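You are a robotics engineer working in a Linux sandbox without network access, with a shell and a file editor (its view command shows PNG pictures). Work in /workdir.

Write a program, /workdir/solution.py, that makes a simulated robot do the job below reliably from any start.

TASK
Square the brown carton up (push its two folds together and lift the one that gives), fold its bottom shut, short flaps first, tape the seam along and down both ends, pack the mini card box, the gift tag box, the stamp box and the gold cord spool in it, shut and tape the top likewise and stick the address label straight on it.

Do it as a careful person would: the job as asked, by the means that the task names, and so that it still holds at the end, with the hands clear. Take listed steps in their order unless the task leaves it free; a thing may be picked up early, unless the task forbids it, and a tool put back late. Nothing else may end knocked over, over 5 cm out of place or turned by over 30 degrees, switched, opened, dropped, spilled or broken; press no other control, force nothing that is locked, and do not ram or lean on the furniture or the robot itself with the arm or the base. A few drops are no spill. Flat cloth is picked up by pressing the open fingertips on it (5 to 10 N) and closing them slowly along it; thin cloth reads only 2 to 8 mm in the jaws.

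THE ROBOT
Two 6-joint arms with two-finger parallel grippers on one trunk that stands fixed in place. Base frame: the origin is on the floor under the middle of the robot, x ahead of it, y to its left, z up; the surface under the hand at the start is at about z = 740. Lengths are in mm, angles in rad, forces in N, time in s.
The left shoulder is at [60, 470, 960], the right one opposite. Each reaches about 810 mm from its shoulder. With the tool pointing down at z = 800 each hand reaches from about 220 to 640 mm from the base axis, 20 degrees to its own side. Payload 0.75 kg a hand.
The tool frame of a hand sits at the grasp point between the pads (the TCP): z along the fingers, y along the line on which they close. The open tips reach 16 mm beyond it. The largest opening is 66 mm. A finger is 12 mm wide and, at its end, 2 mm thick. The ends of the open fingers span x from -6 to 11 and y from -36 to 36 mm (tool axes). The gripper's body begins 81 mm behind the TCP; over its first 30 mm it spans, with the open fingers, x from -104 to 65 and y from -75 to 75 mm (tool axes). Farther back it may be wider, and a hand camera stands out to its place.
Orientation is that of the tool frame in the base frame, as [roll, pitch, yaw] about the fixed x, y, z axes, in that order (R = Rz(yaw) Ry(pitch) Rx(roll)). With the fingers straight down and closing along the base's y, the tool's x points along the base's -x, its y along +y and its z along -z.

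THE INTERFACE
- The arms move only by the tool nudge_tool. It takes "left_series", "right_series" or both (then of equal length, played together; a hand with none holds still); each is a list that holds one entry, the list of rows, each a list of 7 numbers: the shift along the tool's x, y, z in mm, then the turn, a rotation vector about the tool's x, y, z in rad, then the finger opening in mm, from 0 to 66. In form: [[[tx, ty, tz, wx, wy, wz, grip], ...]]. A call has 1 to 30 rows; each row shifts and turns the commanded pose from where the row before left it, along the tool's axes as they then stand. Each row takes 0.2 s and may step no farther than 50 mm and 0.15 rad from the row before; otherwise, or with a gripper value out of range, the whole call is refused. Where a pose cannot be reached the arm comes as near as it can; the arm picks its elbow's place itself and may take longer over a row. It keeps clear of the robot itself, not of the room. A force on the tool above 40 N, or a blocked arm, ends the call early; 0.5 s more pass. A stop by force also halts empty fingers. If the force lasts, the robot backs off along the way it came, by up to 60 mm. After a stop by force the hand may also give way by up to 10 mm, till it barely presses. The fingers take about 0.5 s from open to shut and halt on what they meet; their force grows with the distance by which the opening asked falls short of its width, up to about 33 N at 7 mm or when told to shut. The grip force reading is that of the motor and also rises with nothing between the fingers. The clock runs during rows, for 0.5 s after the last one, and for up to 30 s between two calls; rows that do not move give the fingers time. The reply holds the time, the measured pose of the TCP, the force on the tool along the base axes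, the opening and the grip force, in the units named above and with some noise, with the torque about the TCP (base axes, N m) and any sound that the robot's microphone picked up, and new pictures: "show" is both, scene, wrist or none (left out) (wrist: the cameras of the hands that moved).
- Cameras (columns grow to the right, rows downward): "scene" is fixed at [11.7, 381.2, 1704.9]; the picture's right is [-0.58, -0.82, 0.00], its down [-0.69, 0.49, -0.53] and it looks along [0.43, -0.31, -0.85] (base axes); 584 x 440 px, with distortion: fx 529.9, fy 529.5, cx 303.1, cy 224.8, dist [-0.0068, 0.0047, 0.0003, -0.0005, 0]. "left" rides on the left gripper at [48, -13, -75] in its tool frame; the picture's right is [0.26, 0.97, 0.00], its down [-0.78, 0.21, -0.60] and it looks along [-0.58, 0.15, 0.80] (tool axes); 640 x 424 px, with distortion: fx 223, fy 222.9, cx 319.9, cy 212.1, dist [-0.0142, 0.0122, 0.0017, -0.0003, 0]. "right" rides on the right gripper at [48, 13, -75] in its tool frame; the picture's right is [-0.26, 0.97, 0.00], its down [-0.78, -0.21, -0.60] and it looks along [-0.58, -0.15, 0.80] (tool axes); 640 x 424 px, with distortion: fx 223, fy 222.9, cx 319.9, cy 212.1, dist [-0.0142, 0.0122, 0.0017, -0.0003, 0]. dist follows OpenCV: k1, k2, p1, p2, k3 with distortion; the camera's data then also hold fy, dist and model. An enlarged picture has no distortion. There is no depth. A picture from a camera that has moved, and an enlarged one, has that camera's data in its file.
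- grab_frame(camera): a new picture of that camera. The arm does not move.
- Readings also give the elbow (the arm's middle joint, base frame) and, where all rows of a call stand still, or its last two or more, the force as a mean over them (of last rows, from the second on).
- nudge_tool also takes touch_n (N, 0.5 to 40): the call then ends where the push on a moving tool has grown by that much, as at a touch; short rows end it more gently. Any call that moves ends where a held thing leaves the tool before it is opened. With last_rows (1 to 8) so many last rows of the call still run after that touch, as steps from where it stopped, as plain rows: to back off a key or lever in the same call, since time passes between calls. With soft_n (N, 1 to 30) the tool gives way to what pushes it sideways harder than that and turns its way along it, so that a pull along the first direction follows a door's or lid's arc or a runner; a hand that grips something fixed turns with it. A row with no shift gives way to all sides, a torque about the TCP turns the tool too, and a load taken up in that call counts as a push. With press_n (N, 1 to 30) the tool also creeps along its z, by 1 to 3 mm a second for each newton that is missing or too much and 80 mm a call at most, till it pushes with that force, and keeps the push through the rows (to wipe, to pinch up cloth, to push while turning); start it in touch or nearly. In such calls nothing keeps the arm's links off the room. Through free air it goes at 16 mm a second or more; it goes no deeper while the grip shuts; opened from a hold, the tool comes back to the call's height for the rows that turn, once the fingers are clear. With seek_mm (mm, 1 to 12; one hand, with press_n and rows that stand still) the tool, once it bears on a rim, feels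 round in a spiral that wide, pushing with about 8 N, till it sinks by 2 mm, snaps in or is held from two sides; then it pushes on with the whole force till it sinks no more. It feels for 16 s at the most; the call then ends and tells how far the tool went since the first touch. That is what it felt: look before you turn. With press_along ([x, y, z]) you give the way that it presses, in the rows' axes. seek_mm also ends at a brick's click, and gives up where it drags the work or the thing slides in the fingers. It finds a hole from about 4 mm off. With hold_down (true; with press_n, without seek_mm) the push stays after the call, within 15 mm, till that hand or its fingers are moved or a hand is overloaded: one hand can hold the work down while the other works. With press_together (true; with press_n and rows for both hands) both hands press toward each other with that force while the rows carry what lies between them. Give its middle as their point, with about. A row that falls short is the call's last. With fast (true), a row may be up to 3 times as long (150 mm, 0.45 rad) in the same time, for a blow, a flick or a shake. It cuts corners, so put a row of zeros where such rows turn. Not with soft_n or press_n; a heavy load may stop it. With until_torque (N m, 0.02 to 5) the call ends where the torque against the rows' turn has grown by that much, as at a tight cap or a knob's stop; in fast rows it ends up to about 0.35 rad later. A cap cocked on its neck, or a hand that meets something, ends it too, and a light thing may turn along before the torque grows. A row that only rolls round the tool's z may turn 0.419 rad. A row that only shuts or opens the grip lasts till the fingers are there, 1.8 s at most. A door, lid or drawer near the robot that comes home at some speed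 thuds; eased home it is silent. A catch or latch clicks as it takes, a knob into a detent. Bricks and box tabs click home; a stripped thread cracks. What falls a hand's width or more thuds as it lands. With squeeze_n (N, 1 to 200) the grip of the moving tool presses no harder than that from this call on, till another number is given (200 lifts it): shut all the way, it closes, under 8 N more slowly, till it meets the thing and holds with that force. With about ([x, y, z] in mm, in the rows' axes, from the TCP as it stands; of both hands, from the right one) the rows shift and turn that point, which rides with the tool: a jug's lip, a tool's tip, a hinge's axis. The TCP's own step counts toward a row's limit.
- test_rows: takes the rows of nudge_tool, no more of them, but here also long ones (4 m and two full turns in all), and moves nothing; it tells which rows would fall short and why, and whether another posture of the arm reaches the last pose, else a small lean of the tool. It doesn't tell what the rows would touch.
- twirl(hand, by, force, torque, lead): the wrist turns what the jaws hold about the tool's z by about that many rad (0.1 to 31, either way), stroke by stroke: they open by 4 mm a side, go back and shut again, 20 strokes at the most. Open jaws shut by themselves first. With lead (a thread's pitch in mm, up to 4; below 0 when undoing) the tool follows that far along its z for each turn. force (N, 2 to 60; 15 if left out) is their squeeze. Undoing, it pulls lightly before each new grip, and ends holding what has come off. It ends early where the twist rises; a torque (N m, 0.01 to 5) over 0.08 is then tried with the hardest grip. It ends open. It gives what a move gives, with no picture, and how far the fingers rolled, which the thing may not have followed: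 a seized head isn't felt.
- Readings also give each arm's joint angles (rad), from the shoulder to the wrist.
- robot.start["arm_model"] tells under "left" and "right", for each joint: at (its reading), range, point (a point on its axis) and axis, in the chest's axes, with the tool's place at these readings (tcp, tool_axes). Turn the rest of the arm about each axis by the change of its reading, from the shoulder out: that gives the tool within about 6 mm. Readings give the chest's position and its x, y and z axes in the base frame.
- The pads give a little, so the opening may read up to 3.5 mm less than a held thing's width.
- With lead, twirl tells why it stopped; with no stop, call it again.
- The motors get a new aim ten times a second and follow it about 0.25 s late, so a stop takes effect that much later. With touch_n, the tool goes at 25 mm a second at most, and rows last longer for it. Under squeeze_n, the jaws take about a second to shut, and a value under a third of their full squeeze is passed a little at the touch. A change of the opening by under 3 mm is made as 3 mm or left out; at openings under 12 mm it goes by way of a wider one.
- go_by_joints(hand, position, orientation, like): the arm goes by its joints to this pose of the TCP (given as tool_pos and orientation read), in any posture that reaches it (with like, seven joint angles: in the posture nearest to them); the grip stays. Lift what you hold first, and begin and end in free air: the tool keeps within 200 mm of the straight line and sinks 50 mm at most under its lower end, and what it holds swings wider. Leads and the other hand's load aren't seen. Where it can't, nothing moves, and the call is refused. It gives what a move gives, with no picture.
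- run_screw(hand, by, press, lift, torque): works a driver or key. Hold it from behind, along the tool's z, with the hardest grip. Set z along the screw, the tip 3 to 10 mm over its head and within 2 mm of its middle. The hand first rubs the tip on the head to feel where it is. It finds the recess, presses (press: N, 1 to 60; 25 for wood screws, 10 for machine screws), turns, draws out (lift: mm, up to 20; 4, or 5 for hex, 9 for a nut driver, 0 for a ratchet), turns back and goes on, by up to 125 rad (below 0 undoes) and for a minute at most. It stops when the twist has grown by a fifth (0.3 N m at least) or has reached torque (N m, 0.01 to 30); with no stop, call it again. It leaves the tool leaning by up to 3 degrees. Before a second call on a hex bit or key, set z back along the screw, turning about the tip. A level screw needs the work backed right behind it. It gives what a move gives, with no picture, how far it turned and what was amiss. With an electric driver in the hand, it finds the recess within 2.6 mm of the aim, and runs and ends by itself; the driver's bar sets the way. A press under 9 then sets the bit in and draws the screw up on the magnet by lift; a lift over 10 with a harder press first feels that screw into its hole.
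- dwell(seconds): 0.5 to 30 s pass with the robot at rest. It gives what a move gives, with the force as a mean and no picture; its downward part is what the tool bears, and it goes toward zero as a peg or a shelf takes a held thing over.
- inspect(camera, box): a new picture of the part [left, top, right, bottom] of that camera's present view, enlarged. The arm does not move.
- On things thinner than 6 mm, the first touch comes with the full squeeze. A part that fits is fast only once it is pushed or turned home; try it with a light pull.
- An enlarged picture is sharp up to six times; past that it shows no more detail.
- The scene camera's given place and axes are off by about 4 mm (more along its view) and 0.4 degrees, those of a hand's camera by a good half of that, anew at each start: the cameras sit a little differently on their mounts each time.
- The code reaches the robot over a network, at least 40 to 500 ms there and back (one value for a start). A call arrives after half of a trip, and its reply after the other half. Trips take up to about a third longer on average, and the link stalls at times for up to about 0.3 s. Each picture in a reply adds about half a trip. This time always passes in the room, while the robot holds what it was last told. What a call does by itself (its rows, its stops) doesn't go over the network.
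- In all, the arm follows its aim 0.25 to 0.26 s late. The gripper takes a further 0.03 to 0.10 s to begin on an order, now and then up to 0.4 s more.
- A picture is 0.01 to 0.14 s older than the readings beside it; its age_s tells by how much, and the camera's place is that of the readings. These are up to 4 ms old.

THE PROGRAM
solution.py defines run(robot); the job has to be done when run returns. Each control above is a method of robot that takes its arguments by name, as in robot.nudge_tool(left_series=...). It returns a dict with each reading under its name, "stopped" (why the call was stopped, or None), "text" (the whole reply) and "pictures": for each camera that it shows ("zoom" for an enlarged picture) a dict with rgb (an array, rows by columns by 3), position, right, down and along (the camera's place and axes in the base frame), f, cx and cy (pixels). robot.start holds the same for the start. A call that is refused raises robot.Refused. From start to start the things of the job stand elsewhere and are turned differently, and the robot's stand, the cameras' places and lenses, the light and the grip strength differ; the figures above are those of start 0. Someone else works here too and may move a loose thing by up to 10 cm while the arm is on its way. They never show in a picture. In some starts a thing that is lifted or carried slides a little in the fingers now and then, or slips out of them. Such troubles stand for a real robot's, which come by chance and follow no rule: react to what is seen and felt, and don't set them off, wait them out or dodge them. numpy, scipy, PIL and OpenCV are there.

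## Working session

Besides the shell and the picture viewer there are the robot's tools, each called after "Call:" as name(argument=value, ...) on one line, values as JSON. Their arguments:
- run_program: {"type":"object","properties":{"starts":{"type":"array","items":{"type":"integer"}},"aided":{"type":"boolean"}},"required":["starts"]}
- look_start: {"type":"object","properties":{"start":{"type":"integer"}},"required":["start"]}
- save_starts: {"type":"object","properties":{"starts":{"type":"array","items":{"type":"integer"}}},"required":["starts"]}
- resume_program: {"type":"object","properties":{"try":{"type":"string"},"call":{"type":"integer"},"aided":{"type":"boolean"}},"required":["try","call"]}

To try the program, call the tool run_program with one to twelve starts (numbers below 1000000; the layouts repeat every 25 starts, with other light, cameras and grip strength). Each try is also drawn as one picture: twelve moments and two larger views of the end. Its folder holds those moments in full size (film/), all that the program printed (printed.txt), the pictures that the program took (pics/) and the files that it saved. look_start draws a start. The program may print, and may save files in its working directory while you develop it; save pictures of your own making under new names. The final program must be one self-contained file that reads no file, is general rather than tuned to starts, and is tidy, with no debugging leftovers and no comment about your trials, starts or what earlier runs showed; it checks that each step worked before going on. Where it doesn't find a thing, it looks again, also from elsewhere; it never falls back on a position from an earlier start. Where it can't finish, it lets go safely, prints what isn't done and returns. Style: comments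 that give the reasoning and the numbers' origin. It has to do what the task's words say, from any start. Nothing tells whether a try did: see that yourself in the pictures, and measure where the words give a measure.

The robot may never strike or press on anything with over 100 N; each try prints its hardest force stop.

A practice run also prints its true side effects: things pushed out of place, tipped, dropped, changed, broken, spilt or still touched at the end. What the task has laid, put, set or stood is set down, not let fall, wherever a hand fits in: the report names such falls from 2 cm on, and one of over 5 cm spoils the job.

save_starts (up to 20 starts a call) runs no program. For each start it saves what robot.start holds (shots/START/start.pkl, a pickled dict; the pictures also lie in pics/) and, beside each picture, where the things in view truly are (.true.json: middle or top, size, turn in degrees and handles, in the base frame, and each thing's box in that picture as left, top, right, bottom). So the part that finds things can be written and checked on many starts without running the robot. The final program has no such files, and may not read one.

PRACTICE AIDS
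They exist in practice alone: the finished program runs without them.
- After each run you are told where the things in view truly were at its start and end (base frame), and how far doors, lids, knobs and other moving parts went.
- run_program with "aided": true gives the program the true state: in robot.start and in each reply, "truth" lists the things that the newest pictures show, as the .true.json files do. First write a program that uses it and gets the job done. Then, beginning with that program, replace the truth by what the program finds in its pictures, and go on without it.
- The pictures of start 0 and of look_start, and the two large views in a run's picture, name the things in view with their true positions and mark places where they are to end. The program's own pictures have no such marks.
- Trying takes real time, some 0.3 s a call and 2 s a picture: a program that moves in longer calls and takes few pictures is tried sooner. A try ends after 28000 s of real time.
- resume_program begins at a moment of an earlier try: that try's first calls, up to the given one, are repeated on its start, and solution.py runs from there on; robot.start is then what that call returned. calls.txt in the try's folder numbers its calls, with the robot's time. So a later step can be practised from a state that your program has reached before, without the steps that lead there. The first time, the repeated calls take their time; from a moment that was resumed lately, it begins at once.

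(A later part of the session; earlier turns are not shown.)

```bash
cd /workdir && wc -l src/*.py && ls runs | tail -20
```

```text
   107 src/a_geom.py
    89 src/b_kin.py
   260 src/c_rig.py
   165 src/d_cal.py
   188 src/e_plan.py
   126 src/f_things.py
   802 src/h_job.py
    34 src/x_cal.py
    73 src/x_dev.py
    19 src/x_exp.py
    12 src/x_main.py
    32 src/x_sag.py
   104 src/x_truth.py
  2011 total
043_start10
044_start10
045_start10
046_start10
047_start10
048_start10
049_start10
050_start10
051_start10
052_start10
053_start10
054_start10
055_start10
056_start10
057_start0
057_start14
058_start14
059_start14
060_start0
060_start4
```

```bash
cd /workdir && cat src/a_geom.py src/b_kin.py src/c_rig.py
```

```text
import copy

import cv2
import numpy as np
from scipy import ndimage
from scipy.optimize import least_squares
from scipy.spatial.distance import cdist
from scipy.spatial.transform import Rotation

# ---------------------------------------------------------------------------
# Geometry. A pose is a 4 x 4 matrix in the base frame; lengths are in mm.
# ---------------------------------------------------------------------------
X, Y, Z = np.eye(3)
DEG = np.pi / 180
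HANDS = ("left", "right")


class Trouble(Exception):
    """A step that could not be done."""


def unit(v):
    v = np.asarray(v, float)
    return v / np.linalg.norm(v)


def rot(v):
    """Matrix of a rotation vector."""
    return cv2.Rodrigues(np.asarray(v, float).reshape(3, 1))[0]


def rotvec(R):
    return Rotation.from_matrix(R).as_rotvec()


def pose(p=(0, 0, 0), R=None):
    T = np.eye(4)
    T[:3, 3] = p
    if R is not None:
        T[:3, :3] = R
    return T


def inv(T):
    return pose(-T[:3, :3].T @ T[:3, 3], T[:3, :3].T)


def at(T, P):
    """Points given in the frame T, in the frame that T is given in."""
    return np.asarray(P, float) @ T[:3, :3].T + T[:3, 3]


def shifted(T, d):
    return pose(d) @ T


def turn_about(point, v):
    R = rot(v)
    return pose(np.asarray(point, float) - R @ point, R)


def axes(z, x=None, y=None):
    """Rotation with this z axis and with x (or y) as near as can be to the given way."""
    z = unit(z)
    if x is not None:
        x = unit(np.asarray(x, float) - z * (z @ x))
        return np.column_stack([x, np.cross(z, x), z])
    y = unit(np.asarray(y, float) - z * (z @ y))
    return np.column_stack([np.cross(y, z), y, z])


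def blend(A, B, s):
    R = A[:3, :3] @ rot(s * rotvec(A[:3, :3].T @ B[:3, :3]))
    return pose(A[:3, 3] + s * (B[:3, 3] - A[:3, 3]), R)


def gap(A, B):
    """Distance and angle between two poses."""
    return np.linalg.norm(A[:3, 3] - B[:3, 3]), np.linalg.norm(rotvec(A[:3, :3].T @ B[:3, :3]))


def wrap(a):
    return (a + np.pi) % (2 * np.pi) - np.pi


def heading(v):
    return np.arctan2(v[1], v[0])


def level(angle):
    return np.array([np.cos(angle), np.sin(angle), 0.0])


def rx(a):
    c, s = np.cos(a), np.sin(a)
    return np.array([[1, 0, 0], [0, c, -s], [0, s, c]])


def ry(a):
    c, s = np.cos(a), np.sin(a)
    return np.array([[c, 0, s], [0, 1, 0], [-s, 0, c]])


def rz(a):
    c, s = np.cos(a), np.sin(a)
    return np.array([[c, -s, 0], [s, c, 0], [0, 0, 1]])


class Chain:
    """One arm: waist, shoulder, elbow and a wrist whose three axes meet in a point.

    Its angles are those of the readings without the unused third one; waist, forearm roll and
    tool roll are signed so that the same formulas serve both arms.
    """

    def __init__(self, model, chest):
        used = [0, 1, 3, 4, 5, 6]
        point = np.array(model["point"])[used] + chest
        self.side = 1 if point[0][1] > 0 else -1
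        self.sign = np.array([-self.side, 1, 1, -self.side, 1, -self.side])
        self.limit = np.sort(np.array(model["range"])[used] * self.sign[:, None], axis=1)
        self.shoulder = point[1]
        upper = point[2] - point[1]
        self.upper = np.linalg.norm(upper)
        self.fore = np.linalg.norm(point[4] - point[2])
        self.hand = np.linalg.norm(np.array(model["tcp"]) + chest - point[4])
        q = self.angles(model["at"])
        self.crook = np.arctan2(upper @ level(q[0]), upper[2]) - q[1]

    def angles(self, reading):
        return np.array(reading)[[0, 1, 3, 4, 5, 6]] * self.sign

    def reading(self, q):
        return np.insert(q * self.sign, 2, 0.0).tolist()

    def links(self, q):
        """Elbow, wrist, the six joint axes and the tool's pose."""
        R0 = rz(q[0])
        elbow = self.shoulder + self.upper * (R0 @ ry(q[1] + self.crook)[:, 2])
        R2 = R0 @ ry(q[1] + q[2])
        wrist = elbow + self.fore * R2[:, 2]
        R4 = R2 @ rz(q[3]) @ ry(q[4])
        R = R4 @ rz(q[5])
        joint_axes = np.array([Z, R0[:, 1], R0[:, 1], R2[:, 2], R4[:, 1], R[:, 2]])
        return elbow, wrist, joint_axes, pose(wrist + self.hand * R[:, 2], R)

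    def forward(self, q):
        return self.links(q)[3]

    def jacobian(self, q):
        elbow, wrist, a, T = self.links(q)
        arms = T[:3, 3] - np.array([self.shoulder, self.shoulder, elbow, wrist, wrist, wrist])
        return np.vstack([np.cross(a, arms).T, a.T])

    def inverse(self, T, near=None, flip=None):
        """Angles for a tool pose (elbow up); a pose out of reach gives the stretched arm.

        Of the two wrist postures it takes the one nearer to `near`, or the one named by `flip`.
        """
        w = T[:3, 3] - self.hand * T[:3, 2] - self.shoulder
        waist = np.arctan2(w[1], w[0])
        d = np.linalg.norm(w)
        bend = np.arccos(np.clip((d * d - self.upper ** 2 - self.fore ** 2) / (2 * self.upper * self.fore), -1, 1))
        lean = np.arctan2(np.hypot(w[0], w[1]), w[2]) - np.arctan2(
            self.fore * np.sin(bend), self.upper + self.fore * np.cos(bend))
        M = (rz(waist) @ ry(lean + bend)).T @ T[:3, :3]
        found = []
        for s in ((1, -1) if flip is None else (-1,) if flip else (1,)):
            q = np.array([waist, lean - self.crook, bend + self.crook, np.arctan2(s * M[1, 2], s * M[0, 2]),
                          s * np.arccos(np.clip(M[2, 2], -1, 1)), np.arctan2(s * M[2, 1], -s * M[2, 0])])
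            if near is not None:
                q[[3, 5]] = near[[3, 5]] + wrap(q[[3, 5]] - near[[3, 5]])
            found.append(q)
        return found[0] if near is None else min(found, key=lambda q: np.abs(q - near).sum())

    def weight(self, q, load=None):
        """Torque of gravity about each joint (N m); load is (kg, point in the tool frame)."""
        elbow, wrist, a, T = self.links(q)
        s = self.shoulder
        # Masses (kg) of an arm of this build, each with the last joint that carries it.
        parts = [(0.8, s + 0.7 * (elbow - s), 1), (0.8, elbow + 0.35 * (wrist - elbow), 2),
                 (0.3, elbow + 0.85 * (wrist - elbow), 3), (0.4, wrist + 45 * T[:3, 2], 4),
                 (0.7, wrist + 115 * T[:3, 2] - 10 * T[:3, 0], 5)]
        if load is not None:
            parts.append((load[0], at(T, load[1]), 5))
        pivots = np.array([s, s, elbow, wrist, wrist, wrist])
        torque = np.zeros(6)
        for mass, centre, last in parts:
            d = centre - pivots[:last + 1]
            torque[:last + 1] += 9.81e-3 * mass * (d[:, 0] * a[:last + 1, 1] - d[:, 1] * a[:last + 1, 0])
        return torque

    def room(self, q):
        """How far (rad) the angles are from the nearest joint stop or from the stretched arm."""
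        return min((q - self.limit[:, 0]).min(), (self.limit[:, 1] - q).min(), q[2] - self.crook - 0.05)


# ---------------------------------------------------------------------------
# Pictures and motion.
# ---------------------------------------------------------------------------
TABLE = 740.0
ROW_S = 0.2
OPEN = 66.0
# The soft joints yield to torque (rad per N m) and trail their command by their friction (rad).
JOINT_GIVE = np.array([0.13, 0.13, 0.12, 0.9, 0.7, 2.0]) * DEG
JOINT_YIELD = np.array([0.75, 0.28, 0.25, 0.9, 0.7, 2.5]) * DEG
JOINT_DRAG = np.array([0.27, 0.6, 0.48, 0.12, 0.13, 0.28]) * DEG


def camera_pose(picture):
    u, _, vt = np.linalg.svd(np.column_stack([picture["right"], picture["down"], picture["along"]]))
    return pose(picture["position"], u @ vt)


class View:
    """A picture without distortion and the pose of its camera (x right, y down, z along)."""

    def __init__(self, picture, T, name):
        self.T, self.name = T, name
        self.f, self.centre = float(picture["f"]), np.array([picture["cx"], picture["cy"]]) - 0.5   # counted from pixel middles
        self.rgb = np.ascontiguousarray(picture["rgb"])
        if picture.get("dist") is not None:
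            K = np.array([[self.f, 0, self.centre[0]], [0, picture["fy"], self.centre[1]], [0, 0, 1]])
            even = K.copy()
            even[1, 1] = self.f
            maps = cv2.initUndistortRectifyMap(K, np.array(picture["dist"], float), None, even, self.rgb.shape[1::-1], cv2.CV_32FC1)
            self.rgb = cv2.remap(self.rgb, *maps, cv2.INTER_CUBIC, borderMode=cv2.BORDER_REPLICATE)
        self.size = np.array(self.rgb.shape[1::-1])

    @property
    def eye(self):
        return self.T[:3, 3]

    def project(self, P):
        Q = (np.asarray(P, float) - self.eye) @ self.T[:3, :3]
        return self.f * Q[..., :2] / np.maximum(Q[..., 2:], 1.0) + self.centre

    def rays(self, uv):
        xy = (np.asarray(uv, float) - self.centre) / self.f
        d = np.concatenate([xy, np.ones_like(xy[..., :1])], -1) @ self.T[:3, :3].T
        return d / np.linalg.norm(d, axis=-1, keepdims=True)

    def hit(self, uv, height):
        """Where the rays of these pixels cross a level plane."""
        d = self.rays(uv)
        return self.eye + d * ((height - self.eye[2]) / np.minimum(d[..., 2:], -1e-3))

    def holds(self, uv, margin=2):
        return ((uv >= margin) & (uv <= self.size - 1 - margin)).all(-1)


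def sample(image, uv):
    """Values of an image at pixel places of any array shape."""
    flat = np.clip(uv, -9, 9999).astype(np.float32).reshape(-1, 2)
    n = len(flat)
    grid = np.concatenate([flat, np.zeros((-n % 512, 2), np.float32)]).reshape(-1, 512, 2)
    values = cv2.remap(image, grid, None, cv2.INTER_LINEAR)
    return values.reshape(-1, *image.shape[2:])[:n].reshape(uv.shape[:-1] + image.shape[2:])


class Arm:
    """What is known of one arm. `aim` is where the tool should truly be, `command` what the robot holds."""

    def __init__(self, name, start):
        self.name = name
        self.chain = Chain(start["arm_model"][name], np.array(start["chest position"]))
        self.offset = np.zeros(6)       # true minus read joint angles, from the calibration
        self.mount = np.eye(4)          # the camera's true pose in its stated pose
        self.load = None                # mass (kg) and middle (tool frame) of what the hand holds
        self.carried = None             # balls that cover it
        self.flipped = False            # whether the wrist is bent backward
        self.grip = OPEN
        self.read(start)
        self.resume()

    def read(self, reply):
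        key = self.name + "_"
        self.read_pose = pose(reply[key + "tool_pos"], Rotation.from_euler("xyz", reply[key + "orientation"]).as_matrix())
        self.read_q = self.chain.angles(reply[key + "joint angles"])
        self.force = np.array(reply[key + "ft_force"])
        self.width = reply[key + "gripper_width"]

    def resume(self):
        """Go on from where the arm stands, as the robot does after a stop."""
        self.aim_q = self.q
        self.command = self.read_pose
        self.drag = np.zeros(6)
        self.bias = np.zeros(6)

    @property
    def q(self):
        return self.read_q + self.offset

    @property
    def now(self):
        return self.chain.forward(self.q)

    @property
    def aim(self):
        return self.chain.forward(self.aim_q)

    def solve(self, T):
        """Angles for a tool pose, with the wrist bent the way that it is now."""
        return self.chain.inverse(T, flip=self.flipped)

    def order(self, q):
        """The pose to command so that the joints truly come to q, in spite of sag and friction."""
        self.drag = np.clip(self.drag + 4 * (q - self.aim_q), -JOINT_DRAG, JOINT_DRAG)
        self.bias = self.bias * np.exp(-np.abs(q - self.aim_q).max())
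        self.aim_q = q
        own = self.chain.weight(q)
        sag = JOINT_GIVE * own + JOINT_YIELD * (self.chain.weight(q, self.load) - own)
        return self.chain.forward(q - self.offset - sag + self.drag + self.bias)

    def pressing(self, T, force, point=(0, 0, 16)):
        """The aim that leaves the tool at T while this point of it pushes with the force (N, base frame)."""
        q = self.solve(T)
        torque = self.chain.jacobian(q).T @ np.r_[force, np.cross(T[:3, :3] @ point, force)] / 1000
        return self.chain.forward(q + JOINT_YIELD * torque)

    def row(self, q):
        step = inv(self.command) @ self.order(q)
        shift, turn = step[:3, 3], rotvec(step[:3, :3])
        cut = min(1.0, 49.0 / (np.linalg.norm(shift) + 1e-9), 0.147 / (np.linalg.norm(turn) + 1e-9))
        shift, turn = np.round(shift * cut, 1), np.round(turn * cut, 3)
        self.command = self.command @ pose(shift, rot(turn))
        return shift.tolist() + turn.tolist() + [float(self.grip)]


class Rig:
    """The robot, moved and seen in true coordinates."""

    def __init__(self, robot):
        self.robot = robot
        self.arms = {h: Arm(h, robot.start) for h in HANDS}
        self.left, self.right = self.arms["left"], self.arms["right"]
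        self.lenses = {c: {k: v for k, v in p.items() if k != "rgb"} | {"size": p["rgb"].shape[1::-1]}
                       for c, p in robot.start["pictures"].items()}
        self.scene_pose = camera_pose(self.lenses["scene"])
        self.heard = ""
        for h, arm in self.arms.items():
            arm.camera = inv(arm.read_pose) @ camera_pose(self.lenses[h])

    def call(self, control, **arguments):
        reply = getattr(self.robot, control)(**arguments)
        for h, arm in self.arms.items():
            if h + "_tool_pos" in reply:
                arm.read(reply)
        self.heard += " ".join(line for line in reply["text"].split("\n") if "heard:" in line)
        return reply

    def camera(self, name):
        if name == "scene":
            return self.scene_pose
        arm = self.arms[name]
        return arm.now @ arm.camera @ arm.mount

    def look(self, name, points=None, margin=1.15):
        """A picture; with points, enlarged (6 times at most) so that it just shows them."""
        T, lens = self.camera(name), self.lenses[name]
        if points is not None:
            Q = at(inv(T), points).reshape(-1, 3)
            uv = lens["f"] * Q[:, :2] / np.maximum(Q[:, 2:], 1.0) + [lens["cx"], lens["cy"]]
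            size = np.array(lens["size"], float)
            low, high = np.clip(uv.min(0), 0, size), np.clip(uv.max(0), 0, size)
            half = size / 2 * np.clip(((high - low) / size).max() * margin, 1 / 6, 1)
            if half[0] < 0.45 * size[0]:
                middle = np.clip((low + high) / 2, half, size - half)
                box = np.round(np.r_[middle - half, middle + half]).astype(int).tolist()
                return View(self.call("inspect", camera=name, box=box)["pictures"]["zoom"], T, name)
        return View(self.call("grab_frame", camera=name)["pictures"][name], T, name)

    def play(self, joints, **options):
        """Run the arms through these true joint angles, one row each. Tells whether all rows ran."""
        count = len(next(iter(joints.values())))
        for first in range(0, count, 30):
            series = {h + "_series": [[self.arms[h].row(q) for q in qs[first:first + 30]]] for h, qs in joints.items()}
            reply = self.call("nudge_tool", **series, **options)
            if reply["stopped"] or "out of reach" in reply["text"]:
                print("stopped:", reply["stopped"] or "out of reach")
                for h in joints:
                    self.arms[h].resume()
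                    self.jump(h, self.arms[h].q)
                return False
        return True

    def move(self, speed=150.0, spin=0.6, rest=0, squeeze=None, **paths):
        """Straight moves through the given poses; both hands pass their poses at the same moments."""
        paths = {h: [self.arms[h].aim] + (list(p) if isinstance(p, list) else [p]) for h, p in paths.items()}
        legs = max(len(p) for p in paths.values())
        paths = {h: p + p[-1:] * (legs - len(p)) for h, p in paths.items()}
        steps = np.array([[gap(a, b) for a, b in zip(p, p[1:])] for p in paths.values()]).max(0)
        clock = np.r_[0, np.cumsum(np.maximum((steps / [speed, spin]).max(1), 1e-3))]
        # Every corner of a long leg gets a row of its own; short legs are run through.
        marks = [0.0]
        for a, b in zip(clock, clock[1:]):
            if b - marks[-1] > 0.6 * ROW_S or b == clock[-1]:
                marks += np.linspace(marks[-1], b, int(np.ceil((b - marks[-1]) / ROW_S - 0.05)) + 1 or 2)[1:].tolist() or [b]
        joints = {}
        for h, path in paths.items():
            chain, q, joints[h] = self.arms[h].chain, self.arms[h].aim_q, []
            for t in marks[1:] + marks[-1:] * rest:
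                k = min(np.searchsorted(clock, t - 1e-9) - 1, legs - 2)
                q = chain.inverse(blend(path[k], path[k + 1], (t - clock[k]) / (clock[k + 1] - clock[k])), q)
                joints[h].append(q)
        return self.play(joints, **({} if squeeze is None else {"squeeze_n": squeeze}))

    def rows_of(self, rest=0, pace=0.45, **ways):
        """Postures, one a row, that take the arms through these true joint angles and end together."""
        joints = {}
        for h, way in ways.items():
            arm, joints[h] = self.arms[h], []
            for a, b in zip([arm.aim_q] + way, way):
                poses = [arm.chain.forward(k) for k in np.linspace(a, b, 9)]
                far, turn = np.array([gap(*pair) for pair in zip(poses, poses[1:])]).max(0) * 8
                count = max(np.abs(b - a).max() / (2 * pace * ROW_S), far / (100 * pace), turn / (0.3 * pace))
                joints[h] += list(np.linspace(a, b, int(count) + 3)[1:])
        count = max(len(qs) for qs in joints.values()) + 1 + rest
        return {h: qs + qs[-1:] * (count - len(qs)) for h, qs in joints.items()}

    def jump(self, hand, q):
        """Let the robot plan the way to these true joint angles; this may change the wrist posture."""
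        arm = self.arms[hand]
        arm.bias = np.zeros(6)
        T = arm.order(q)
        try:
            reply = self.call("go_by_joints", hand=hand, position=T[:3, 3].tolist(), like=arm.chain.reading(q - arm.offset),
                              orientation=Rotation.from_matrix(T[:3, :3]).as_euler("xyz").tolist())
        except self.robot.Refused as refusal:
            reply = {"stopped": str(refusal)}
        if reply["stopped"]:
            print("stopped:", reply["stopped"])
            arm.resume()
            return False
        arm.command = T
        arm.aim_q = arm.chain.inverse(arm.aim, arm.q)
        return True

    def settle(self, *hands, tolerance=1.2, tries=3):
        """In free air, trim the commands till the tools stand at their aims."""
        for _ in range(tries):
            late = [self.arms[h] for h in hands if gap(self.arms[h].now, self.arms[h].aim) @ np.array([1, 100]) > tolerance + 0.5]
            if not late:
                return
            for arm in late:
                error = arm.aim_q - arm.q
                error[np.abs(error) < 0.0012] = 0
                arm.bias = arm.bias + 0.8 * error
                arm.drag = np.where(error == 0, arm.drag, np.sign(error) * JOINT_DRAG)
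            self.play({arm.name: [arm.aim_q] * 3 for arm in late})

    def fingers(self, squeeze=None, rows=4, **widths):
        for h, width in widths.items():
            self.arms[h].grip = width
        self.play({h: [self.arms[h].aim_q] * rows for h in widths}, **({} if squeeze is None else {"squeeze_n": squeeze}))
```

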